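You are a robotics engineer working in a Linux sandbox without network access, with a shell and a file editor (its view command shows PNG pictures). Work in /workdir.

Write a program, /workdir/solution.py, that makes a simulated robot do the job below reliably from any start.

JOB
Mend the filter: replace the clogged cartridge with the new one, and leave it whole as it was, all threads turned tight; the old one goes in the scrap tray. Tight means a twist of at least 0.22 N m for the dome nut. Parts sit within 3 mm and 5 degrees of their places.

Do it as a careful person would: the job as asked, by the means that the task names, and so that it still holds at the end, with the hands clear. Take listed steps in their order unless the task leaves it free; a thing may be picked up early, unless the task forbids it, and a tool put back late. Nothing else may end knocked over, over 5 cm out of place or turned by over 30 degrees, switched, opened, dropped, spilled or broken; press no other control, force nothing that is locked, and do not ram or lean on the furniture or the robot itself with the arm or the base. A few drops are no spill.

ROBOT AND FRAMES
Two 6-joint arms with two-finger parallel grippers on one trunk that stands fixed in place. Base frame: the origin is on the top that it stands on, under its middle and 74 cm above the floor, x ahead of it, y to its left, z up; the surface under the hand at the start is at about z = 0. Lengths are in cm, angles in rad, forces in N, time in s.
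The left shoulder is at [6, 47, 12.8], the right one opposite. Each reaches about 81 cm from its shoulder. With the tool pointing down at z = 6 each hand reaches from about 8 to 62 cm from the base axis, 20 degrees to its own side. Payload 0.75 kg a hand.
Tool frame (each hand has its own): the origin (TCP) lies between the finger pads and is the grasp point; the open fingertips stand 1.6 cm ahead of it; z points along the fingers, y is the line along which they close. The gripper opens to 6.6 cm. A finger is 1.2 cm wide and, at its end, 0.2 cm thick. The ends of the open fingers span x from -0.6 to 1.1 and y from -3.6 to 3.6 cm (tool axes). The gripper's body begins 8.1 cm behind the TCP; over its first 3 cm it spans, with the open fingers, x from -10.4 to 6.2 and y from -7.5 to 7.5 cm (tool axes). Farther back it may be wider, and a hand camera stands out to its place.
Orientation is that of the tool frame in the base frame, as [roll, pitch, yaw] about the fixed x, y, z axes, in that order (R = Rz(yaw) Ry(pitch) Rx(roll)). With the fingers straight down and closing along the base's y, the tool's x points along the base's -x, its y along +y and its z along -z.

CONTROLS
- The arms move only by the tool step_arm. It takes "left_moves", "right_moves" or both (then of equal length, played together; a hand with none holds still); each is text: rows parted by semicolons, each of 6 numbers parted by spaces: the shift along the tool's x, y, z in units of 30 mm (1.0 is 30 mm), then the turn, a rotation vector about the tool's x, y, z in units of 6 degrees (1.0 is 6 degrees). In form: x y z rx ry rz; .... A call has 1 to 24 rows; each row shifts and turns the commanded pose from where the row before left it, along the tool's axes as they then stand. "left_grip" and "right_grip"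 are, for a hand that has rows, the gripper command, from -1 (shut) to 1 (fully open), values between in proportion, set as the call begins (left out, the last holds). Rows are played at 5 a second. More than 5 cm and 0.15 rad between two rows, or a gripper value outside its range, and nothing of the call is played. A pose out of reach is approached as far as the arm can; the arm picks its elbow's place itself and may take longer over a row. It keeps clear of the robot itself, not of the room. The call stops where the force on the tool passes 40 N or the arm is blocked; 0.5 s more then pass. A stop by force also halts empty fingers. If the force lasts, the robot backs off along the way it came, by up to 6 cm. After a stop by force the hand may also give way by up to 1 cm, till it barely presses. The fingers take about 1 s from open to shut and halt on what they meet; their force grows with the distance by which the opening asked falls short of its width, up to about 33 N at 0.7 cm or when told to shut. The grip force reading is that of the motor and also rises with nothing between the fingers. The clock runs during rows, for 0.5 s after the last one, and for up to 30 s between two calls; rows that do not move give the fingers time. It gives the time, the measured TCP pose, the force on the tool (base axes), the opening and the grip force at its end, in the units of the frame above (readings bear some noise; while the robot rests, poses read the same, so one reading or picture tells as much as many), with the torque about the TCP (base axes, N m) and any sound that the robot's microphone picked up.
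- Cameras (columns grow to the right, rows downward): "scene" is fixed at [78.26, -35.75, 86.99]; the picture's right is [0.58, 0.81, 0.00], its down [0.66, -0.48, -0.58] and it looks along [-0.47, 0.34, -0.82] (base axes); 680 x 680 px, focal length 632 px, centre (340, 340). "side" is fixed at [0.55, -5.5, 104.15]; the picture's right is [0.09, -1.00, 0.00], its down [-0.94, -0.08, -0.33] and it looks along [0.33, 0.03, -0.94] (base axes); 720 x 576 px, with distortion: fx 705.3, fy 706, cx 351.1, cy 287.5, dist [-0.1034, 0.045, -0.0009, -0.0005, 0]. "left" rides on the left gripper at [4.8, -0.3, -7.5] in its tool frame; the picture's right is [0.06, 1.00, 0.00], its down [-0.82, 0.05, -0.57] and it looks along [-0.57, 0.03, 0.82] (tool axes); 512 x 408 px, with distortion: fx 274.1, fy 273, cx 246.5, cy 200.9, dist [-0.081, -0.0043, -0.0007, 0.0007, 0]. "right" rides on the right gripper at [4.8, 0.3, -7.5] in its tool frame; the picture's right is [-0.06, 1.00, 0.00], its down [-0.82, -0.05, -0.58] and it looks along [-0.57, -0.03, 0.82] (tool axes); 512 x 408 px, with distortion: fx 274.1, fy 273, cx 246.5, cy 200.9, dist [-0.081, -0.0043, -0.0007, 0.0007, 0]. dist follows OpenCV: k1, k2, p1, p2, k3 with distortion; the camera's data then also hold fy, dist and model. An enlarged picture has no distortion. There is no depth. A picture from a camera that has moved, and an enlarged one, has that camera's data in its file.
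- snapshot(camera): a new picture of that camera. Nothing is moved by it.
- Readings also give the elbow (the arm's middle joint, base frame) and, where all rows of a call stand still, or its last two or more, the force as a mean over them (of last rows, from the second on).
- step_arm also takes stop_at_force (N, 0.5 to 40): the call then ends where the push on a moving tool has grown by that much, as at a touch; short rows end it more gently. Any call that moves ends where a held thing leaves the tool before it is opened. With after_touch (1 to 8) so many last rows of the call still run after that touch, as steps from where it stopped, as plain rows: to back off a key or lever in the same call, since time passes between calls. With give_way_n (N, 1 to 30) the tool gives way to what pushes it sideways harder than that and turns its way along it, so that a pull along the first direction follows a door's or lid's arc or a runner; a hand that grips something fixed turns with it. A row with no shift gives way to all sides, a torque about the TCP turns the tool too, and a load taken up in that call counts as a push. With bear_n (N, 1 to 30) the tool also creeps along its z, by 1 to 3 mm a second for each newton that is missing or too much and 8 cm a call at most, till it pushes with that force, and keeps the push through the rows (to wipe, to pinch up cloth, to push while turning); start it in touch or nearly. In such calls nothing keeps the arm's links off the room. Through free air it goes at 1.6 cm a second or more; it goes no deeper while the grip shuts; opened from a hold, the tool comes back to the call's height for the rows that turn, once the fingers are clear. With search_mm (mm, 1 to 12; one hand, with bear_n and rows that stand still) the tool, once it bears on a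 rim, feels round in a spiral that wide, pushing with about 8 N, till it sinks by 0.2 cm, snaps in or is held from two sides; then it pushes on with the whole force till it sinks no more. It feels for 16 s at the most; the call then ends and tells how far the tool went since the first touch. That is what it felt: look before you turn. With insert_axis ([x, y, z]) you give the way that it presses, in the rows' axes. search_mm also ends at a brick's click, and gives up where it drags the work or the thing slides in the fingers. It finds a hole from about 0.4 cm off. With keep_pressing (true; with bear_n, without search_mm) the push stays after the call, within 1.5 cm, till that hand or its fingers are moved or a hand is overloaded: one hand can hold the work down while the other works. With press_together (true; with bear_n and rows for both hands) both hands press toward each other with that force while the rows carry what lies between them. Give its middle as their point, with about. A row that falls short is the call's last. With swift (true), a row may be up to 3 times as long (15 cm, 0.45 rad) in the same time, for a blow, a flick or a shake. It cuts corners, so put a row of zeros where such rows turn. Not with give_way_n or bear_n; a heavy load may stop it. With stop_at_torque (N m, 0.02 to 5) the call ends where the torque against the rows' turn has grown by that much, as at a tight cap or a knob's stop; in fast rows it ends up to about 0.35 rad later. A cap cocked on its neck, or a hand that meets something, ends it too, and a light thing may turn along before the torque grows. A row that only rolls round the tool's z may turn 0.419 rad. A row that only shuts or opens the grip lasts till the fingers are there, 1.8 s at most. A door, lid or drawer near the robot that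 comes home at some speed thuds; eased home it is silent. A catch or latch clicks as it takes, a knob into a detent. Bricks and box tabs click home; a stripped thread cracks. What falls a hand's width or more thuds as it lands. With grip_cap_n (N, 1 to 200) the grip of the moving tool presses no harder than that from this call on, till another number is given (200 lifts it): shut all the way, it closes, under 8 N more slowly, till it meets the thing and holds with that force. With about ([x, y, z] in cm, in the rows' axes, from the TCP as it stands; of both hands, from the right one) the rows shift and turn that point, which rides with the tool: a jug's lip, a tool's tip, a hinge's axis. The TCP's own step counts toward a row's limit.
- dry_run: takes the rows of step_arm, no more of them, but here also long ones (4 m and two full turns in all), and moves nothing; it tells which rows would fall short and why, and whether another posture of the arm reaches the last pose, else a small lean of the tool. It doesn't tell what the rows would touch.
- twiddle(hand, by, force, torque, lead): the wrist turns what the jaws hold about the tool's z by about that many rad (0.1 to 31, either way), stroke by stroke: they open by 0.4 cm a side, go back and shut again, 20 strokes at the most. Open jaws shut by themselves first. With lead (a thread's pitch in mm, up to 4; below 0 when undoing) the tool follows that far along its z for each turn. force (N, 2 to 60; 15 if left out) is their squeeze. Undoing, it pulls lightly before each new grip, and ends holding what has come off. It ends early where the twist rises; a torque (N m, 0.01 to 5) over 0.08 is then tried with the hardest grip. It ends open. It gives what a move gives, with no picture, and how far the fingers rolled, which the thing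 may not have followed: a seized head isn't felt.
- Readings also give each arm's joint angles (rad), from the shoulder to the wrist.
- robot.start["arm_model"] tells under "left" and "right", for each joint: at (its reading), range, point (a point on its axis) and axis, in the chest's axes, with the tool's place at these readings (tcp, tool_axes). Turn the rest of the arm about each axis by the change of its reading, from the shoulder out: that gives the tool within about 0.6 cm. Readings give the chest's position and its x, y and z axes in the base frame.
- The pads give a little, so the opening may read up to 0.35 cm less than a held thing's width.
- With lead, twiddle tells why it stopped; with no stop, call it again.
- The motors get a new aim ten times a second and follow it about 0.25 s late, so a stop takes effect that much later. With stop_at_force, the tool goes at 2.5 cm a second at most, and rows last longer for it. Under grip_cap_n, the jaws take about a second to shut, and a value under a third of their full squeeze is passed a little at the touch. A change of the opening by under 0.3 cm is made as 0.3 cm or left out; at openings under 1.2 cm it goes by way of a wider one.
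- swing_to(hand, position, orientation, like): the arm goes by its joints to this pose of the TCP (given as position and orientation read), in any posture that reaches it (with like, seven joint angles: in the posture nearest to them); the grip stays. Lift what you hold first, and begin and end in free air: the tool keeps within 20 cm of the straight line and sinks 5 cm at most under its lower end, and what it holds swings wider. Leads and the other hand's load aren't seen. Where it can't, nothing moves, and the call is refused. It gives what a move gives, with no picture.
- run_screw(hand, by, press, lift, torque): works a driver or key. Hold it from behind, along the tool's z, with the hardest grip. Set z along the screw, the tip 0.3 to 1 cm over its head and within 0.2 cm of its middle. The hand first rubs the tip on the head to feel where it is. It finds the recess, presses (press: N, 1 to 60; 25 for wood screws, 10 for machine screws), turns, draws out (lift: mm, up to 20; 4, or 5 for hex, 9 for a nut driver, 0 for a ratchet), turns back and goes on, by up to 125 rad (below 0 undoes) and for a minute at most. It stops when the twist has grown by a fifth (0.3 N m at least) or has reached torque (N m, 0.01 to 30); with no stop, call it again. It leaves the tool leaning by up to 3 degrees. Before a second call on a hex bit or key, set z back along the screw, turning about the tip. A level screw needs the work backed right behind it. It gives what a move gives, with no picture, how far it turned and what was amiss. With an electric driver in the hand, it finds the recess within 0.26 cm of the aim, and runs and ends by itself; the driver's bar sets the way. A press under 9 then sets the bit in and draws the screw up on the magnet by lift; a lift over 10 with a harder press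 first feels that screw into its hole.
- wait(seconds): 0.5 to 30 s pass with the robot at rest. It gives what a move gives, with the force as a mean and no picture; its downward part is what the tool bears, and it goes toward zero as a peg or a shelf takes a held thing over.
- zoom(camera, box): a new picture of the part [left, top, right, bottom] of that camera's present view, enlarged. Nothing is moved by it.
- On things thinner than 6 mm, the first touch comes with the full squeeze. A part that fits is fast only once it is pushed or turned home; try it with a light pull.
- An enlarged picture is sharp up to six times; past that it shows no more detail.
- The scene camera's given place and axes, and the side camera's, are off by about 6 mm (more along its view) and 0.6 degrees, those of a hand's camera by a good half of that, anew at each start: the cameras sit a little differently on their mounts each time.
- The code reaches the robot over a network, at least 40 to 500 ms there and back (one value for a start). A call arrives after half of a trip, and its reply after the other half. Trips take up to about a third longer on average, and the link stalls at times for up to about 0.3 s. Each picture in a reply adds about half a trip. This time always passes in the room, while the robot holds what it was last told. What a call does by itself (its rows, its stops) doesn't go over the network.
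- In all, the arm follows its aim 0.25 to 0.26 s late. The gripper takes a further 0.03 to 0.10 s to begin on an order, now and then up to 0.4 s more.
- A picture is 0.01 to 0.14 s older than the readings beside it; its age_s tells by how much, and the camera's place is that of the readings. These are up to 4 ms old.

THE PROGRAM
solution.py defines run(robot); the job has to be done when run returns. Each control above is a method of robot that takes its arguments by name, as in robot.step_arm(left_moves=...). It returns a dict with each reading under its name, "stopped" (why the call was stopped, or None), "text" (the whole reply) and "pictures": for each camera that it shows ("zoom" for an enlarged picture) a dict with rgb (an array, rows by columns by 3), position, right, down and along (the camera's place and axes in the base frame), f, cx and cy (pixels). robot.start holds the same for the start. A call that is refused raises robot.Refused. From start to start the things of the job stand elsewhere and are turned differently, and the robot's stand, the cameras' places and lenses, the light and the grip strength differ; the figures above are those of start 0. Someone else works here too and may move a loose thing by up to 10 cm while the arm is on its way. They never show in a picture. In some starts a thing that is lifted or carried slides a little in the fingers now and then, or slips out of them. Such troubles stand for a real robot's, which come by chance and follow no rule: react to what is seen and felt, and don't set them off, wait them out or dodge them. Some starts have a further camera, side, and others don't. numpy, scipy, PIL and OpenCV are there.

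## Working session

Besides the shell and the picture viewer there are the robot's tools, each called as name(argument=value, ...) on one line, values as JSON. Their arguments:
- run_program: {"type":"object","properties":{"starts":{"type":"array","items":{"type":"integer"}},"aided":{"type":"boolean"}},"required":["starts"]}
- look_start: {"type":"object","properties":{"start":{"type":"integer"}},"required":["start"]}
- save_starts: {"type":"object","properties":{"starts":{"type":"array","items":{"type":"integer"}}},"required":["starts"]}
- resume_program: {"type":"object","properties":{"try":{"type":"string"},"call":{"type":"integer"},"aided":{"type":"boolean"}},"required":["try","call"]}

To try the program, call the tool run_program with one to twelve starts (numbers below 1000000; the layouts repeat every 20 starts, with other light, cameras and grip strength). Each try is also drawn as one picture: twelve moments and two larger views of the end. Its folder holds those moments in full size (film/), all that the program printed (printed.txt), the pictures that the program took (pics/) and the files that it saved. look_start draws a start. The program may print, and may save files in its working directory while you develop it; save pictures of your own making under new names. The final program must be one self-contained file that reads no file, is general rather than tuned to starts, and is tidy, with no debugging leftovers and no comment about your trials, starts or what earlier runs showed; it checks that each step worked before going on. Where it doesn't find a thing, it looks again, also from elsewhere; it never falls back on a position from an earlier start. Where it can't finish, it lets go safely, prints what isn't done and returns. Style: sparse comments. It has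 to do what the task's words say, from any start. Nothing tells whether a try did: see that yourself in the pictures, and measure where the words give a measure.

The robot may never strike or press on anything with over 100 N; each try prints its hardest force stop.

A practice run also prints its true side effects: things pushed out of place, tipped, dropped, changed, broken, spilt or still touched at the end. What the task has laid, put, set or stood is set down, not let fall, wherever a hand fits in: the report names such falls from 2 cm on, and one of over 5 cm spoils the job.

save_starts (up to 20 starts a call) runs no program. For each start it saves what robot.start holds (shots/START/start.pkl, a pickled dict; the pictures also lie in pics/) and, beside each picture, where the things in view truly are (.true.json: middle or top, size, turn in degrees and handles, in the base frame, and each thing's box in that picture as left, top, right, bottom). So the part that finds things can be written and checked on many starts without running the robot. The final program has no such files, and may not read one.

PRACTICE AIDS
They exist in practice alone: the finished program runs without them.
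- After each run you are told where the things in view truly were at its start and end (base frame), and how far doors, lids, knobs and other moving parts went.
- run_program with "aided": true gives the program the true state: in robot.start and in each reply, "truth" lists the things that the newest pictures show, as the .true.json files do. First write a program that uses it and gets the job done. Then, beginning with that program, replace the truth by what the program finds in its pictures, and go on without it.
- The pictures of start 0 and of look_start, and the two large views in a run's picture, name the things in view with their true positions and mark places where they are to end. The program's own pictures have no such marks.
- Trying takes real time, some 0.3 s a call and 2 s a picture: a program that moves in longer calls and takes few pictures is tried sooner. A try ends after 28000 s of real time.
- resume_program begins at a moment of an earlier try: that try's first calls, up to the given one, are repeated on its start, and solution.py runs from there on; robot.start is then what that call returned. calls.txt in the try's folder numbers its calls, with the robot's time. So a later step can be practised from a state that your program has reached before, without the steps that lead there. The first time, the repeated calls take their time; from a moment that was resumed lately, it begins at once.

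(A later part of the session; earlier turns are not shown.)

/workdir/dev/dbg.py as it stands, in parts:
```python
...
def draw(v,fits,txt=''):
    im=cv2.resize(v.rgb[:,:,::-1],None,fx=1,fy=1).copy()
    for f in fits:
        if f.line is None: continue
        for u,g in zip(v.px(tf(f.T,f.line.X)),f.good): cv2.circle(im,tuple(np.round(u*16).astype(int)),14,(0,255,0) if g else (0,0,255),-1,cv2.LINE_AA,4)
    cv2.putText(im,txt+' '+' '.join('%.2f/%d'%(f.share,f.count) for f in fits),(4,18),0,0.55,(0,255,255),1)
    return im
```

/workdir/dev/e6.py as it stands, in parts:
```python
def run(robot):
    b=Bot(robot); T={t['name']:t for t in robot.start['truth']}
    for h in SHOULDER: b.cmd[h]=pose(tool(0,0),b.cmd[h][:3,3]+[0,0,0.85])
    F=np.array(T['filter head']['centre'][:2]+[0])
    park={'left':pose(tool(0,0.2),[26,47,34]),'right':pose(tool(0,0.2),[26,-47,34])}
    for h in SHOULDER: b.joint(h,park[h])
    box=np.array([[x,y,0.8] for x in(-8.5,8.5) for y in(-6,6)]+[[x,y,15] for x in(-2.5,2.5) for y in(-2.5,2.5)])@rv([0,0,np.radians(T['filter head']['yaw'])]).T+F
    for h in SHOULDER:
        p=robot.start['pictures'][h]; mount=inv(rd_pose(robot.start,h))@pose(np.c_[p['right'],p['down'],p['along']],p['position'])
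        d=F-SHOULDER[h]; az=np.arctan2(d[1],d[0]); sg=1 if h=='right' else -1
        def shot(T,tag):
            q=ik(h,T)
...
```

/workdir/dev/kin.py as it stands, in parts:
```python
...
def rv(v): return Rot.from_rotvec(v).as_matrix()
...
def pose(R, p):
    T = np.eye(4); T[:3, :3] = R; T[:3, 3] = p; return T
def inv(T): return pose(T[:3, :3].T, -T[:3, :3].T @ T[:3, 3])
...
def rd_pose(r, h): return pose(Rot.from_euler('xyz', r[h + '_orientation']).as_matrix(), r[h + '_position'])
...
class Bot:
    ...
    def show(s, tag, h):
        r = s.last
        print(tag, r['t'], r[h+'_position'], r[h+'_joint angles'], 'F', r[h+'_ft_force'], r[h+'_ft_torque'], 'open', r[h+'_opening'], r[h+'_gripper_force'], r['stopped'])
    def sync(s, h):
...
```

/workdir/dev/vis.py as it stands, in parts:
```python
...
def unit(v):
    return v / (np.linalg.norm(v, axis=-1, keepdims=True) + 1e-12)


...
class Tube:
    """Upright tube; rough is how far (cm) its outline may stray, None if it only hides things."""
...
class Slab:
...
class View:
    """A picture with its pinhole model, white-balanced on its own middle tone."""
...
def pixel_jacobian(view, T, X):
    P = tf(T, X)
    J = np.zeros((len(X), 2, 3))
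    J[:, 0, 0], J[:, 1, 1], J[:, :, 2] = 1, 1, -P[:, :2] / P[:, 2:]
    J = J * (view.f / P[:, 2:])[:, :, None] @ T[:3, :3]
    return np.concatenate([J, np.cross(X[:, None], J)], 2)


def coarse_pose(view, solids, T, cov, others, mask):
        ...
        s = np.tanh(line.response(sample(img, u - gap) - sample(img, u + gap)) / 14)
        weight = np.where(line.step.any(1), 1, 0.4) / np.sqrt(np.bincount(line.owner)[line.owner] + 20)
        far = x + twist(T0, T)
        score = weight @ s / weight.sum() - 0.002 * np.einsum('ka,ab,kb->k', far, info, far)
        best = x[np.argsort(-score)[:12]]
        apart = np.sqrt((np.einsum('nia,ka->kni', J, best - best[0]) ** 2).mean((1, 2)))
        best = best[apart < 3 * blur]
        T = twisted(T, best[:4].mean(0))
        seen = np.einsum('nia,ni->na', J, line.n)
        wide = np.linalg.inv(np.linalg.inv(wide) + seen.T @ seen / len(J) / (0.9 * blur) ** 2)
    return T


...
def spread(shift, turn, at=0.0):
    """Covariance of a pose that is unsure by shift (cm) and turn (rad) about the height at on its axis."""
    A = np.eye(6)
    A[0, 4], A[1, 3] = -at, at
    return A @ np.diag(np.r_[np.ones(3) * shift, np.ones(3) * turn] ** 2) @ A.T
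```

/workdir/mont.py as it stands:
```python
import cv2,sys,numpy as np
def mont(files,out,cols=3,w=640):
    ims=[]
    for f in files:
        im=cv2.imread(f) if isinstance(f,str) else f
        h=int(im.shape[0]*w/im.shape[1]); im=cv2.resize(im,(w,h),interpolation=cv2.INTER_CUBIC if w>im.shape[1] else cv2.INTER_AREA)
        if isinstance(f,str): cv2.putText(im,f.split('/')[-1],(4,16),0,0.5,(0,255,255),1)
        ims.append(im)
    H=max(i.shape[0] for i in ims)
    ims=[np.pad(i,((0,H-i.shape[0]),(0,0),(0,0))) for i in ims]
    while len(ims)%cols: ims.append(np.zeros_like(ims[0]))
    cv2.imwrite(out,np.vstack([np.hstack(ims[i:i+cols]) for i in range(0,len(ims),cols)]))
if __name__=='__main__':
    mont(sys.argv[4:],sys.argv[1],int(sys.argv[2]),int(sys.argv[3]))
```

View /workdir/my/a.png

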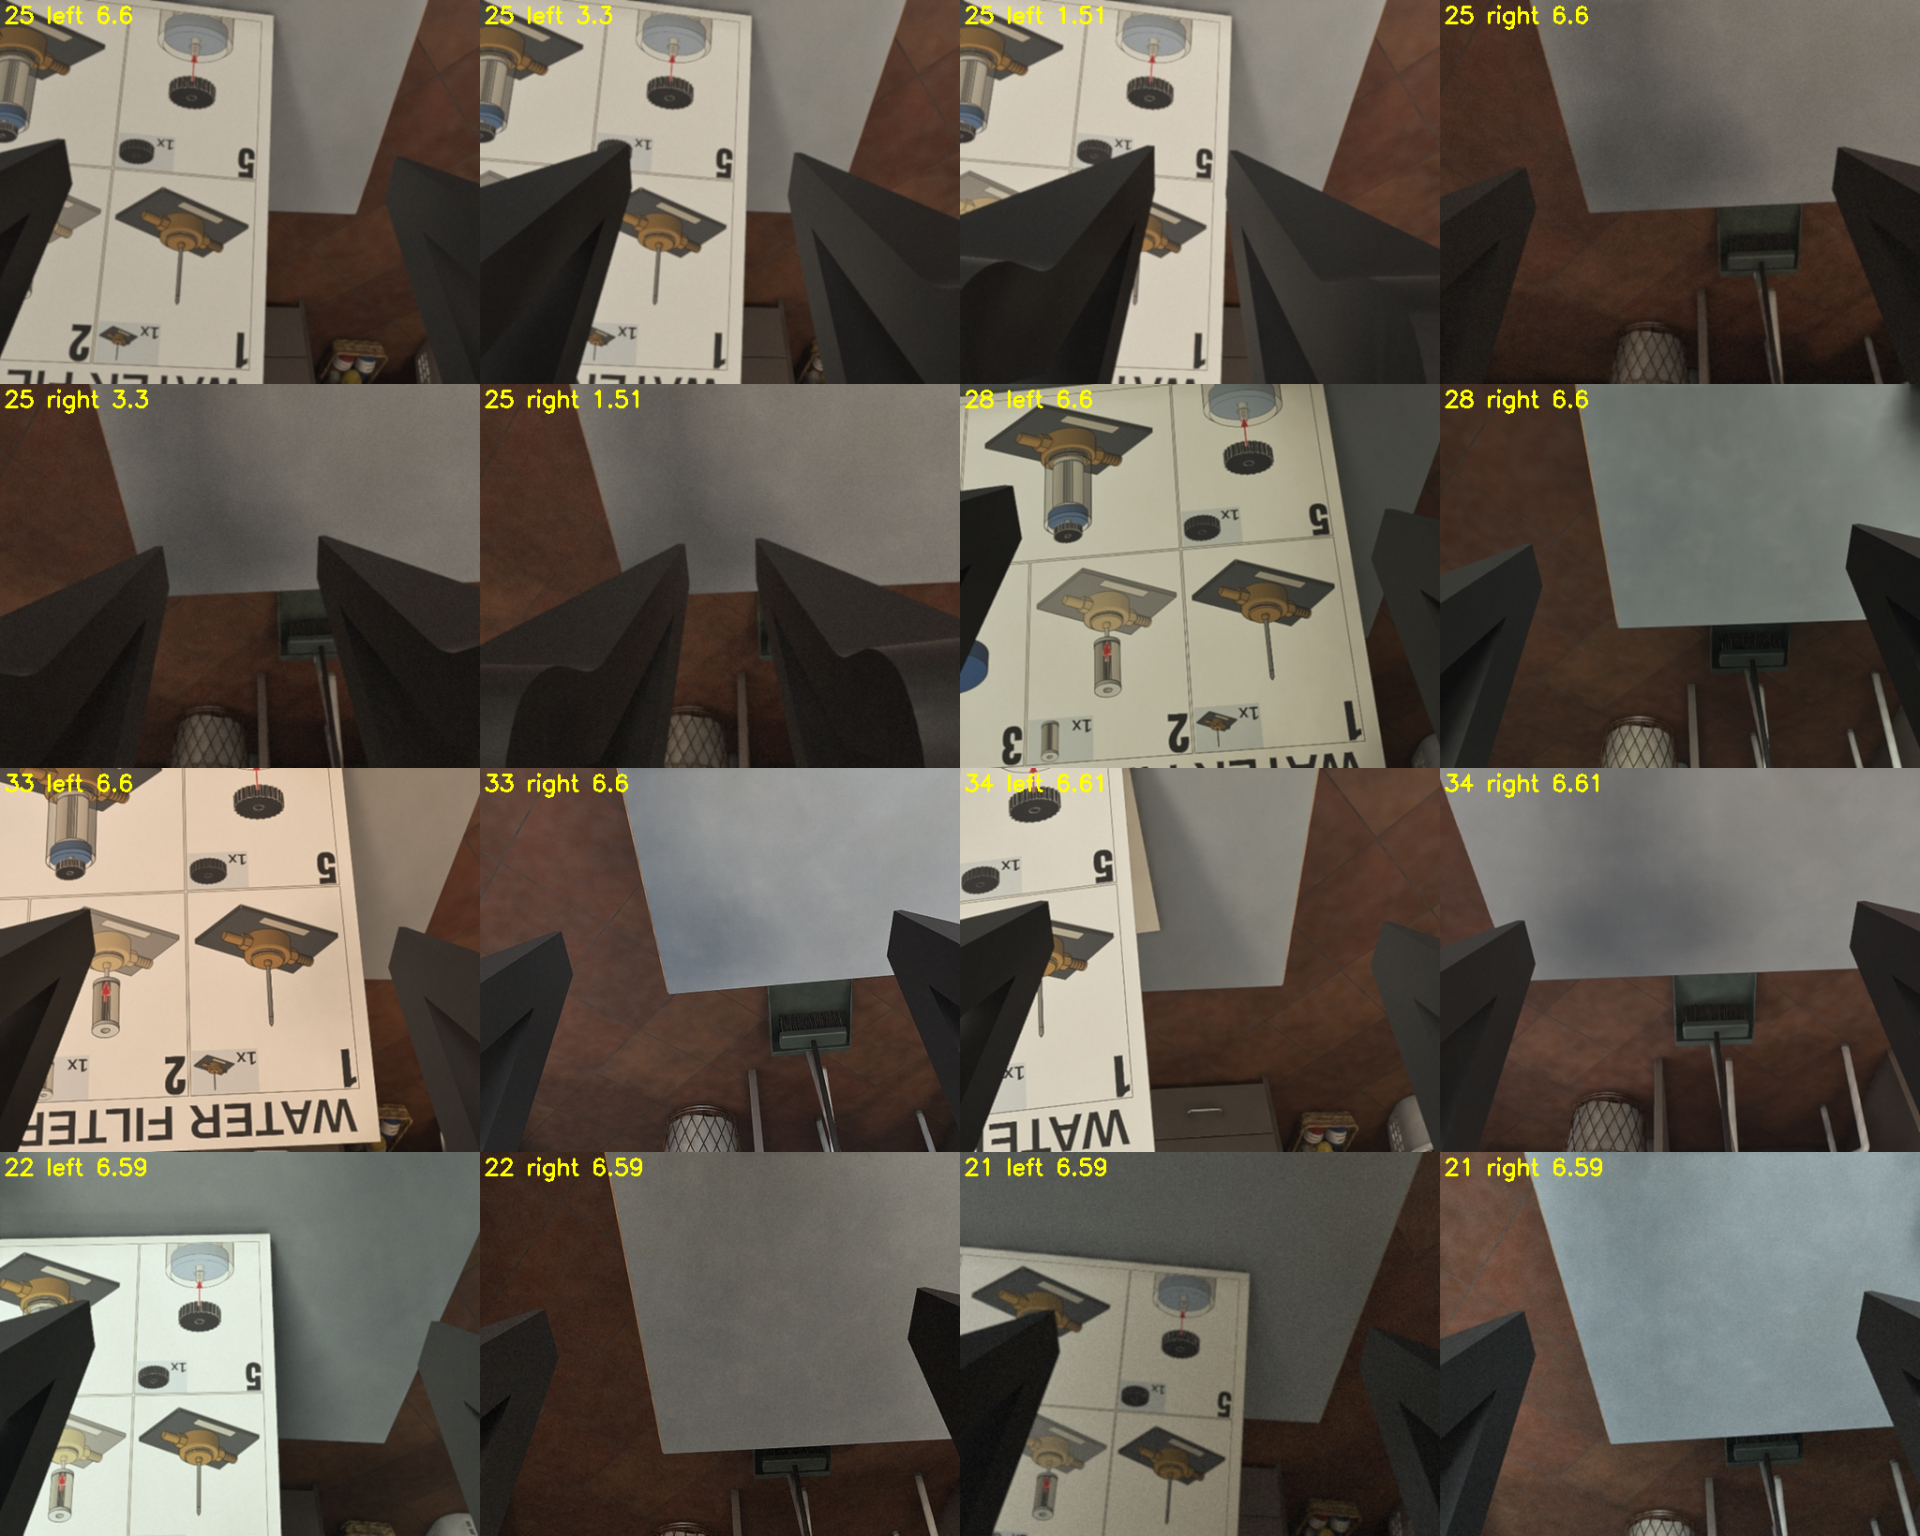

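```bash
cd /workdir && cat > /tmp/ba.py <<'E'
for f in ('kin','vis','dbg'): exec(open(f'dev/{f}.py').read())
import copy
def fmask(v,p):
    h=p['cam']; T=inv(v.T)@rd_pose(p['read'],h); w=p['read'][h+'_opening']/2
    m=np.zeros(v.size[::-1],np.uint8)
    for s in(-1,1):
        X=np.array([[x*k,s*(w+y),z] for z,k,ys in((1.9,1.0,(-0.45,0.6)),(-3.5,2.0,(-0.45,2.6))) for x in(-1,1) for y in ys])
        cv2.fillConvexPoly(m,cv2.convexHull(v.px(tf(T,X)).astype(np.int32)),1)
    return m
par=dict(px=8.45,py=5.95,pz=0.78,lx=4.0,l0=-5.6,l1=-3.6,br=3.4,b0=0.8,b1=3.9,dr=2.35,d0=12.8,d1=14.0,dh=0.38,nr=1.65,n0=14.7,n1=16.2,nh=0.32)
sig=dict(px=0.02,py=0.05,pz=0.1,lx=0.2,l0=0.2,l1=0.2,br=0.1,b0=0.3,b1=0.3,dr=0.03,d0=0.1,d1=0.02,dh=0.1,nr=0.1,n0=0.1,n1=0.05,nh=0.1)
def model(p):
    return [Slab([-p['px'],-p['py'],0],[p['px'],p['py'],p['pz']],'plate',0.08),Slab([-p['lx'],p['l0'],0.7],[p['lx'],p['l1'],max(0.81,p['pz']+0.01)],'label'),Tube(p['br'],p['b0'],p['b1'],'brass',0.04)]+HEAD[3:]+[Tube(1.9,4.8,12.8,'dirt',None),Tube(p['dr'],p['d0'],p['d1'],'blue',bore=p['dh']),Tube(p['nr'],p['n0'],p['n1'],'nut',0.05,p['nh']),Tube(2.8,4,4.9,'blue',None)]
D=[]
for st in (25,28,33,34,22,21):
    P=pickle.load(open(f'runs/010_start{st}/data.pkl','rb'))['pics']
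    for i,p in enumerate(P):
        if p['tag'] in('fingers','full','snap') or (p['tag']=='top 0 0 27' and i%3): continue
        t=[t for t in p['truth'] if t['name']=='filter head'][0]
        H=pose(rv([0,0,np.radians(t['yaw'])]),t['centre'][:2]+[0])
        D.append([st,i,p,inv(View(p['pic']).T)@H,spread(0.8,0.05,22)])
names=list(par); p0=np.array([par[k] for k in names]); pr=np.diag(1/np.array([sig[k] for k in names])**2)
for it in range(3):
    S=model(par); A=pr.copy(); b=pr@(p0-np.array([par[k] for k in names])); ims=[]; sh=[]
    for d in D:
        st,i,p,T,cov=d; v=View(p['pic']); m=fmask(v,p)
        f=Fit(v,S,T,cov,mask=m); sh.append(f.share)
        ims.append((f.share,draw(v,[f],f"{st} {i} {p['cam']} {p['tag']}")))
        if f.share<0.5: continue
        d[3]=f.T; d[4]=spread(0.2,0.02,14)
        L=f.line; X=L.X; J=np.einsum('nia,ni->na',pixel_jacobian(v,f.T,X),L.n); Jx=J[:,:3]
        G=np.zeros((len(X),len(names))); rad=(Jx[:,:2]*unit(X[:,:2])).sum(1); r=np.hypot(X[:,0],X[:,1]); o=L.owner; eq=lambda a,b:abs(a-b)<1e-6
        def put(k,mask,val): G[mask,names.index(k)]=val[mask]
        put('px',(o==0)&eq(abs(X[:,0]),par['px']),Jx[:,0]*np.sign(X[:,0])); put('py',(o==0)&eq(abs(X[:,1]),par['py']),Jx[:,1]*np.sign(X[:,1])); put('pz',o==0,Jx[:,2])
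        put('lx',(o==1)&eq(abs(X[:,0]),par['lx']),Jx[:,0]*np.sign(X[:,0])); put('l0',(o==1)&eq(X[:,1],par['l0']),Jx[:,1]); put('l1',(o==1)&eq(X[:,1],par['l1']),Jx[:,1])
        for c,k in(('b',2),('d',8),('n',9)):
            put(c+'r',(o==k)&eq(r,par[c+'r']),rad); put(c+'0',(o==k)&eq(X[:,2],par[c+'0']),Jx[:,2]); put(c+'1',(o==k)&eq(X[:,2],par[c+'1']),Jx[:,2])
            if c!='b': put(c+'h',(o==k)&eq(r,par[c+'h']),rad)
        w=f.good/L.sigma**2/(1+np.bincount(o)[o]/12)
        Hj=np.linalg.inv(J.T*w@J+1e-3*np.eye(6)); C=G.T*w@J
        A+=G.T*w@G-C@Hj@C.T; b+=G.T@(w*f.residual)-C@Hj@(J.T@(w*f.residual))
    x=np.linalg.solve(A,b)
    for k,dx in zip(names,x): par[k]+=dx
    print(np.mean(sh),np.min(sh),{k:(round(par[k],3),round(s,3)) for k,s in zip(names,np.sqrt(np.diag(np.linalg.inv(A))))})
ims.sort(key=lambda a:a[0])
mont([a[1] for a in ims[:6]+ims[20::30]],'my/a.png',4,500)
E
time python3 /tmp/ba.py | sed 's/np.float64//g'
```

```text
0.841716884421643 0.6388888888888888 {'px': ((8.531), (0.012)), 'py': ((5.97), (0.009)), 'pz': ((0.733), (0.022)), 'lx': ((4.053), (0.006)), 'l0': ((-5.657), (0.008)), 'l1': ((-3.774), (0.012)), 'br': ((3.386), (0.006)), 'b0': ((0.932), (0.054)), 'b1': ((4.01), (0.028)), 'dr': ((2.354), (0.006)), 'd0': ((12.737), (0.012)), 'd1': ((14.05), (0.008)), 'dh': ((0.38), (0.1)), 'nr': ((1.641), (0.005)), 'n0': ((14.813), (0.019)), 'n1': ((16.222), (0.006)), 'nh': ((0.315), (0.002))}
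0.8749976367534689 0.6666666666666666 {'px': ((8.552), (0.012)), 'py': ((5.955), (0.009)), 'pz': ((0.71), (0.022)), 'lx': ((4.054), (0.006)), 'l0': ((-5.672), (0.008)), 'l1': ((-3.821), (0.006)), 'br': ((3.372), (0.006)), 'b0': ((0.918), (0.053)), 'b1': ((4.068), (0.028)), 'dr': ((2.35), (0.006)), 'd0': ((12.728), (0.012)), 'd1': ((14.065), (0.008)), 'dh': ((0.38), (0.1)), 'nr': ((1.639), (0.005)), 'n0': ((15.067), (0.017)), 'n1': ((16.229), (0.006)), 'nh': ((0.313), (0.002))}
0.8735653482495934 0.6570680628272252 {'px': ((8.556), (0.012)), 'py': ((5.937), (0.009)), 'pz': ((0.731), (0.022)), 'lx': ((4.056), (0.006)), 'l0': ((-5.684), (0.008)), 'l1': ((-3.834), (0.007)), 'br': ((3.367), (0.006)), 'b0': ((0.942), (0.053)), 'b1': ((4.104), (0.028)), 'dr': ((2.35), (0.006)), 'd0': ((12.721), (0.012)), 'd1': ((14.071), (0.008)), 'dh': ((0.38), (0.1)), 'nr': ((1.64), (0.005)), 'n0': ((15.113), (0.013)), 'n1': ((16.23), (0.006)), 'nh': ((0.313), (0.002))}
real	1m36.626s
user	1m37.846s
sys	0m4.074s
```

View /workdir/my/a.png

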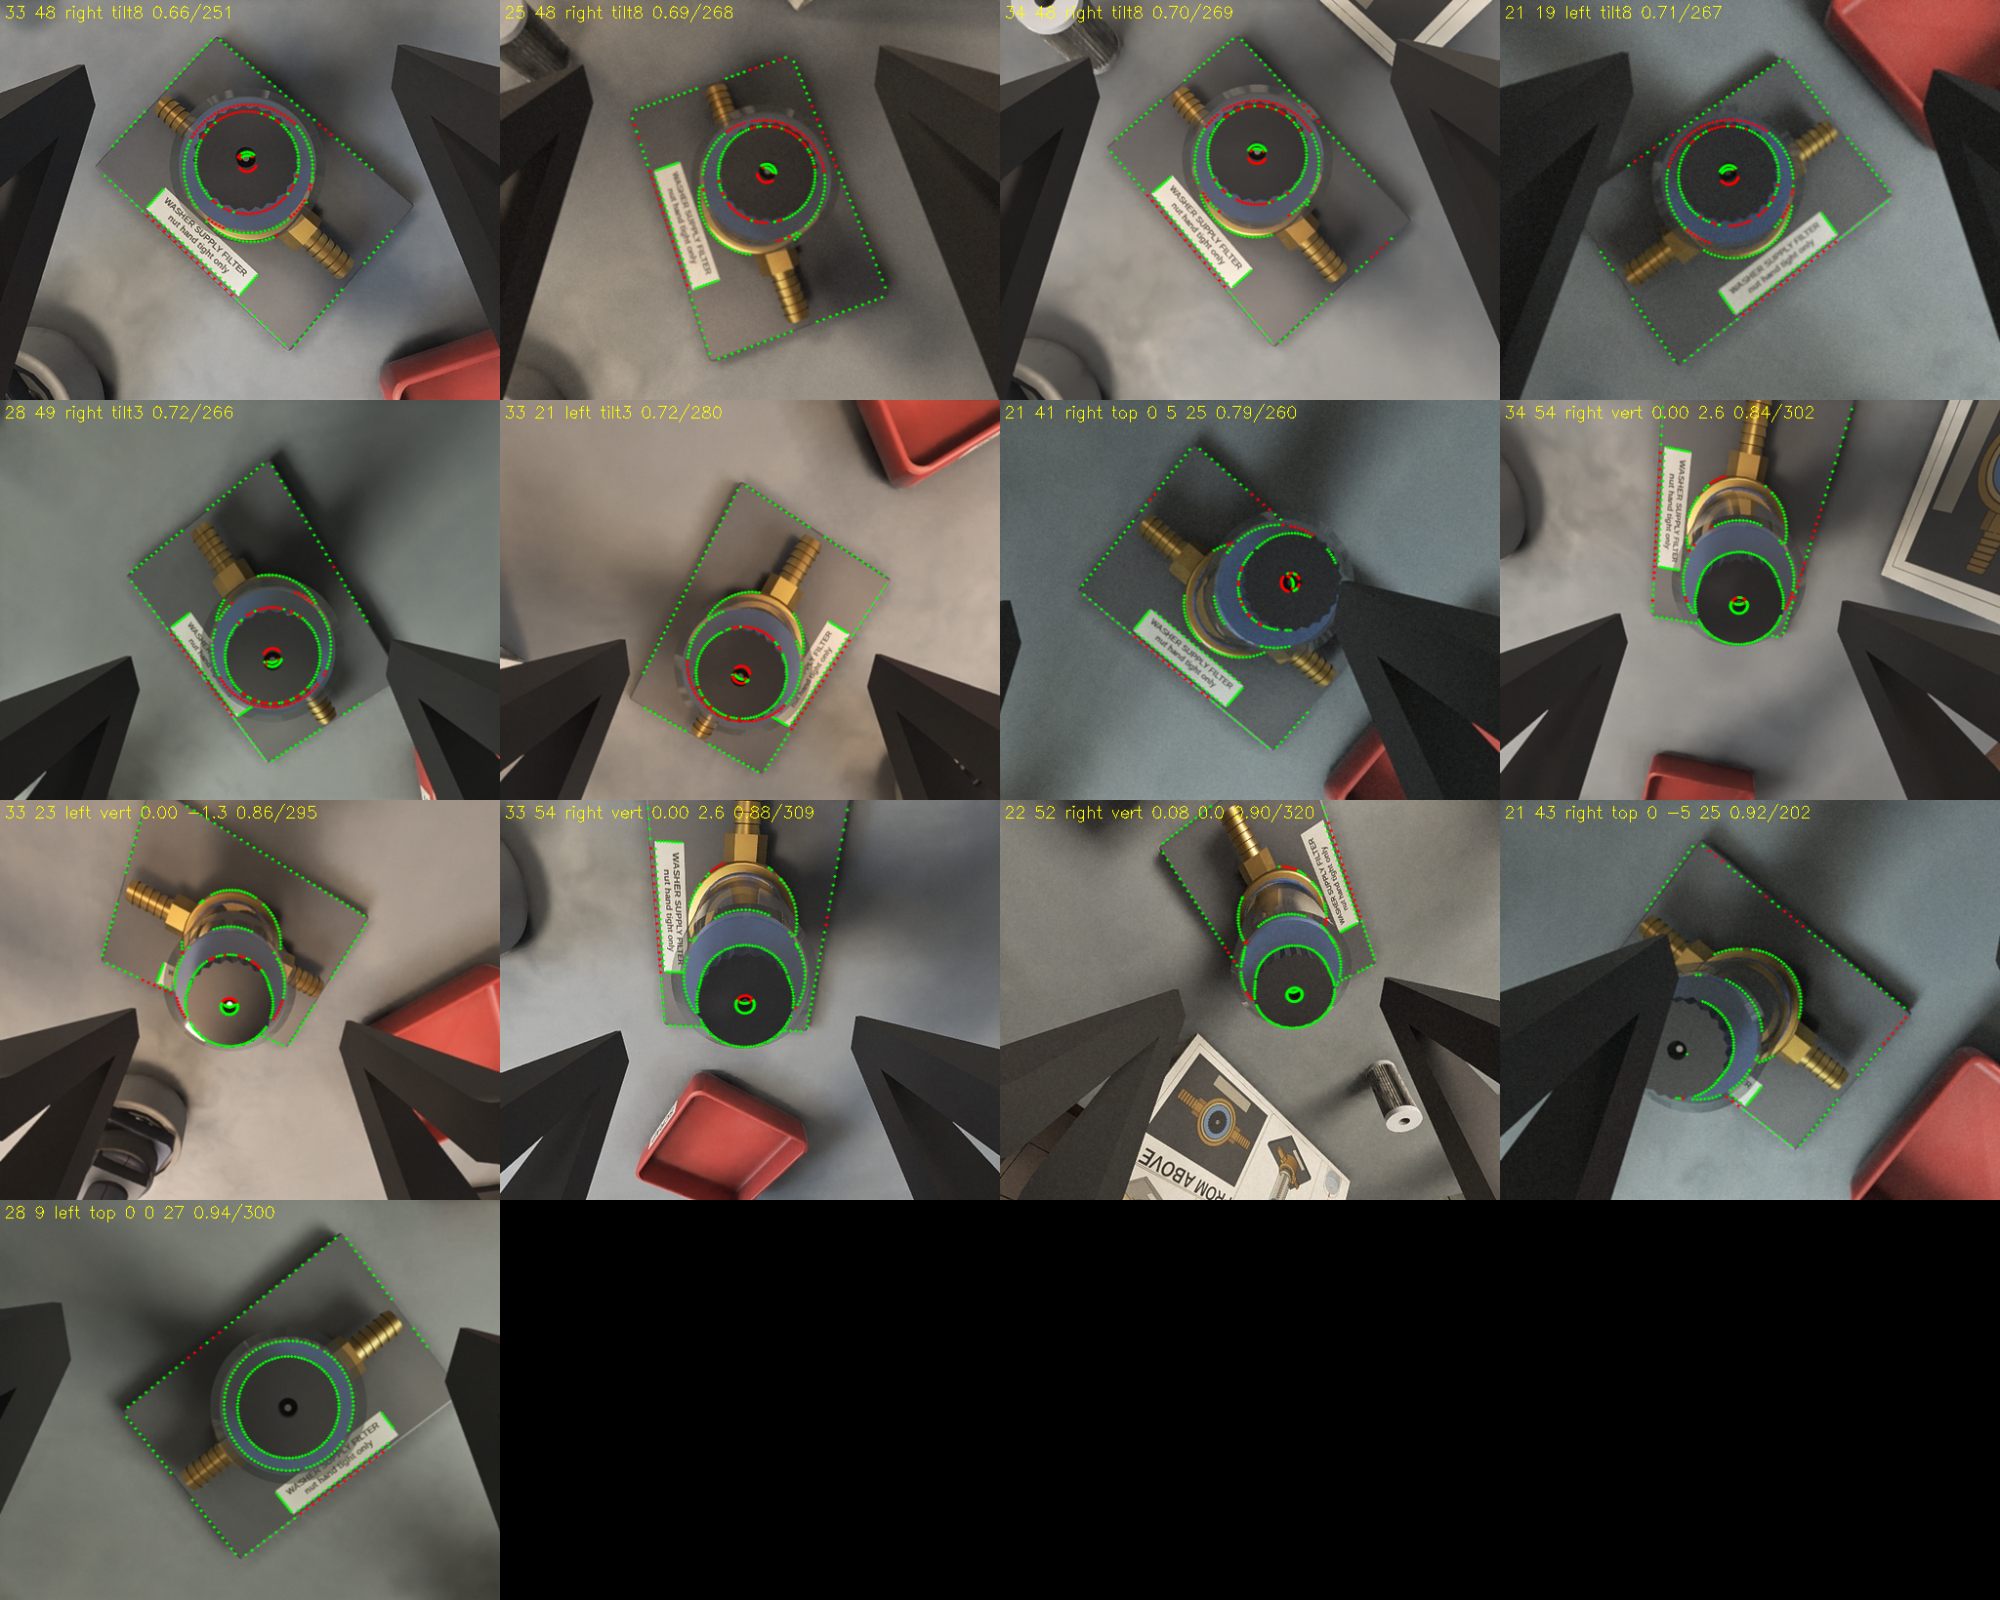

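```bash
cd /workdir && python3 - <<'E'
import json,pickle,cv2,glob
from mont import mont
for t in json.load(open(glob.glob('shots/17/pics/*scene*.true.json')[0])) if isinstance(json.load(open(glob.glob('shots/17/pics/*scene*.true.json')[0])),list) else json.load(open(glob.glob('shots/17/pics/*scene*.true.json')[0])).items(): print(t)
import os
for r in sorted(glob.glob('runs/00*')): print(r,os.listdir(r),len(os.listdir(r+'/pics')) if os.path.exists(r+'/pics') else 0)
P=pickle.load(open('runs/009_start17/data.pkl','rb'))['pics']
ims=[P[i]['pic']['rgb'][:,:,::-1] for i in (8,16,20,26,60,62)]
Q=pickle.load(open('runs/010_start33/data.pkl','rb'))['pics']
ims+=[cv2.convertScaleAbs(q['pic']['rgb'][:,:,::-1],alpha=1.8) for q in Q if q['tag'] in('top -11 0 20','top 7 0 25','tilt8')]
mont(ims,'my/a.png',3,660)
E
```

```text
('time_s', 0.0)
('things', [{'name': 'filter head', 'centre': [31.5, -8.2, 8.0], 'size': [17.0, 12.0, 15.9], 'yaw': -67.0, 'tilt': 0, 'foot_top_z': [0.0, 15.9], 'box': [316, 308, 406, 420]}, {'name': 'new cartridge', 'centre': [27.1, 14.2, 4.0], 'size': [3.8, 3.8, 8.0], 'yaw': -102.0, 'tilt': 0, 'foot_top_z': [0.0, 8.0], 'box': [288, 450, 317, 502]}, {'name': 'pressure disc', 'centre': [31.5, -8.2, 13.4], 'size': [4.7, 4.7, 1.2], 'yaw': -67.0, 'tilt': 0, 'foot_top_z': [12.8, 14.0], 'box': [348, 309, 380, 334]}, {'name': 'filter dome', 'centre': [31.5, -8.2, 9.4], 'size': [5.6, 5.6, 10.7], 'yaw': -67.0, 'tilt': 0, 'foot_top_z': [4.0, 14.7], 'box': [345, 304, 383, 372]}, {'name': 'dome nut', 'centre': [31.5, -8.2, 15.4], 'size': [3.4, 3.4, 1.5], 'yaw': -67.0, 'tilt': 0, 'foot_top_z': [14.7, 16.2], 'box': [353, 298, 376, 321]}, {'name': 'clogged cartridge', 'centre': [31.5, -8.2, 8.8], 'size': [3.8, 3.8, 8.0], 'yaw': -67.0, 'tilt': 0, 'foot_top_z': [4.8, 12.8],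 'box': [351, 330, 376, 364]}, {'name': 'scrap', 'top': [30.1, -31.6, 0.4], 'size': [13.2, 12.2], 'yaw': -122.0}, {'name': 'scrap tray', 'centre': [30.1, -31.6, 1.8], 'size': [14.0, 13.0, 3.5], 'yaw': -122.0, 'tilt': 0, 'foot_top_z': [0.0, 3.5], 'box': [392, 242, 493, 322]}, {'name': 'filter leaflet', 'centre': [53.4, 21.9, 13.3], 'size': [42.0, 19.3, 26.5], 'yaw': -87.0, 'tilt': 0, 'foot_top_z': [0.0, 26.5], 'box': [0, 217, 266, 564]}])
runs/002_start1 ['film', 'calls.txt', 'solution.py', 'printed.txt', 'pics', 'film.png'] 20
runs/003_start0 ['film', 'calls.txt', 'solution.py', 'printed.txt', 'pics', 'film.png'] 20
runs/004_start1 ['film', 'calls.txt', 'solution.py', 'printed.txt', 'pics', 'film.png'] 8
runs/005_start17 ['film', 'calls.txt', 'solution.py', 'data.pkl', 'printed.txt', 'pics', 'film.png'] 44
runs/006_start17 ['film', 'calls.txt', 'solution.py', 'data.pkl', 'printed.txt', 'pics', 'film.png'] 8
runs/006_start3 ['film', 'calls.txt', 'solution.py', 'data.pkl', 'printed.txt', 'pics', 'film.png'] 8
runs/007_start17 ['film', 'calls.txt', 'solution.py', 'data.pkl', 'printed.txt', 'pics', 'film.png'] 30
runs/008_start17 ['film', 'calls.txt', 'solution.py', 'data.pkl', 'printed.txt', 'pics', 'film.png'] 54
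runs/009_start17 ['film', 'calls.txt', 'solution.py', 'data.pkl', 'printed.txt', 'pics', 'film.png'] 210
```

View /workdir/my/a.png

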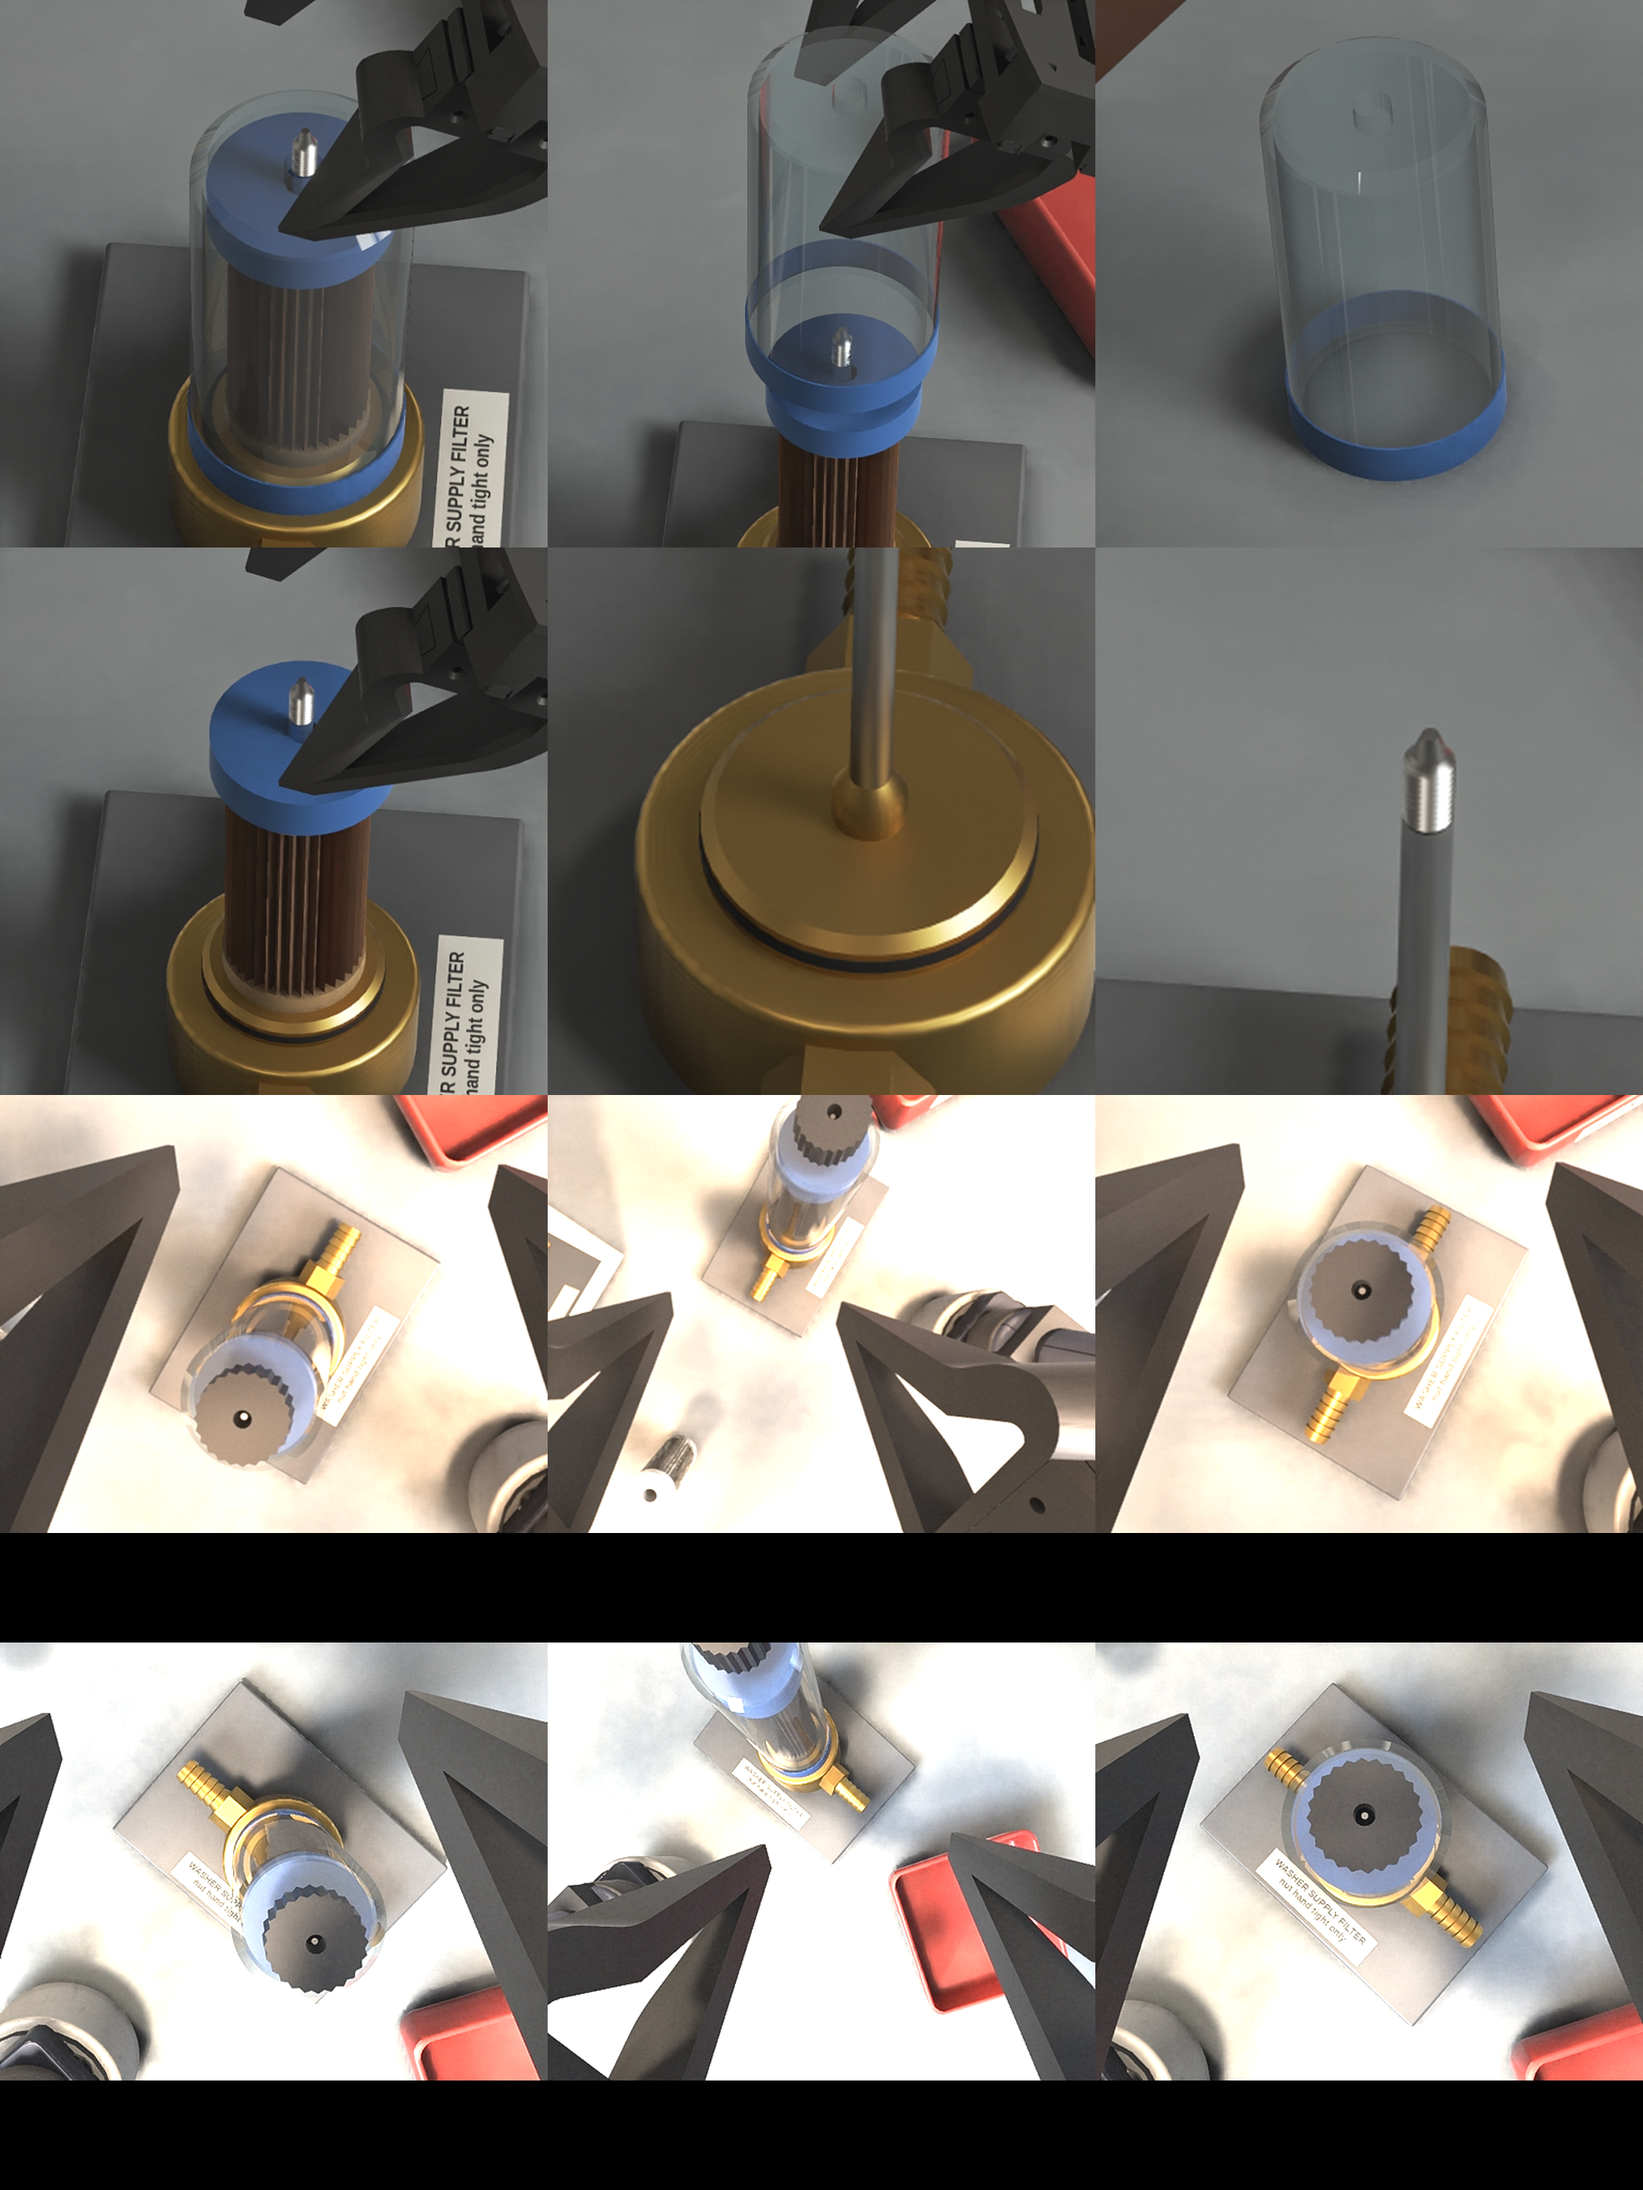

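```bash
cd /workdir && cat > /tmp/c.py <<'E'
src=open('/tmp/ba.py').read().split('D=[]')[0]; exec(src)
par.update(px=8.5,py=6.0,pz=0.75,lx=4.05,l0=-5.7,l1=-3.85,br=3.38,b0=0.8,b1=4.0,n0=15.1)
S=model(par)
P=pickle.load(open(f'runs/010_start33/data.pkl','rb'))['pics']
ims=[]
for i in (48,21):
  p=P[i]; t=[t for t in p['truth'] if t['name']=='filter head'][0]
  H=pose(rv([0,0,np.radians(t['yaw'])]),t['centre'][:2]+[0]); v=View(p['pic']); m=fmask(v,p)
  print({k:x for k,x in p['pic'].items() if k!='rgb'},p['pic']['rgb'].shape)
  f=Fit(v,S,inv(v.T)@H,spread(0.8,0.05,22),mask=m); print(inv(f.T)[:3,3],inv(inv(v.T)@H)[:3,3])
  ims+=[draw(v,[f]),v.rgb[:,:,::-1]]
mont(ims,'my/a.png',2,1000)
E
python3 /tmp/c.py
```

```text
{'position': array([18.67, -0.04, 31.04]), 'right': array([ 0.787, -0.617, -0.028]), 'down': array([-0.613, -0.774, -0.16 ]), 'along': array([ 0.077,  0.143, -0.987]), 'f': 478.1, 'cx': 240.8, 'cy': 147.5, 'age_s': 0.036} (410, 512, 3)
[ 1.14  -0.886 31.069] [ 1.368 -1.333 31.04 ]
{'position': array([21.25, -0.13, 29.59]), 'right': array([-0.766, -0.643,  0.005]), 'down': array([-0.608,  0.726,  0.321]), 'along': array([-0.21 ,  0.242, -0.947]), 'f': 410.4, 'cx': 253.8, 'cy': 333.5, 'age_s': 0.036} (410, 512, 3)
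[ 2.277  0.46  30.598] [ 1.816  1.209 29.59 ]
```

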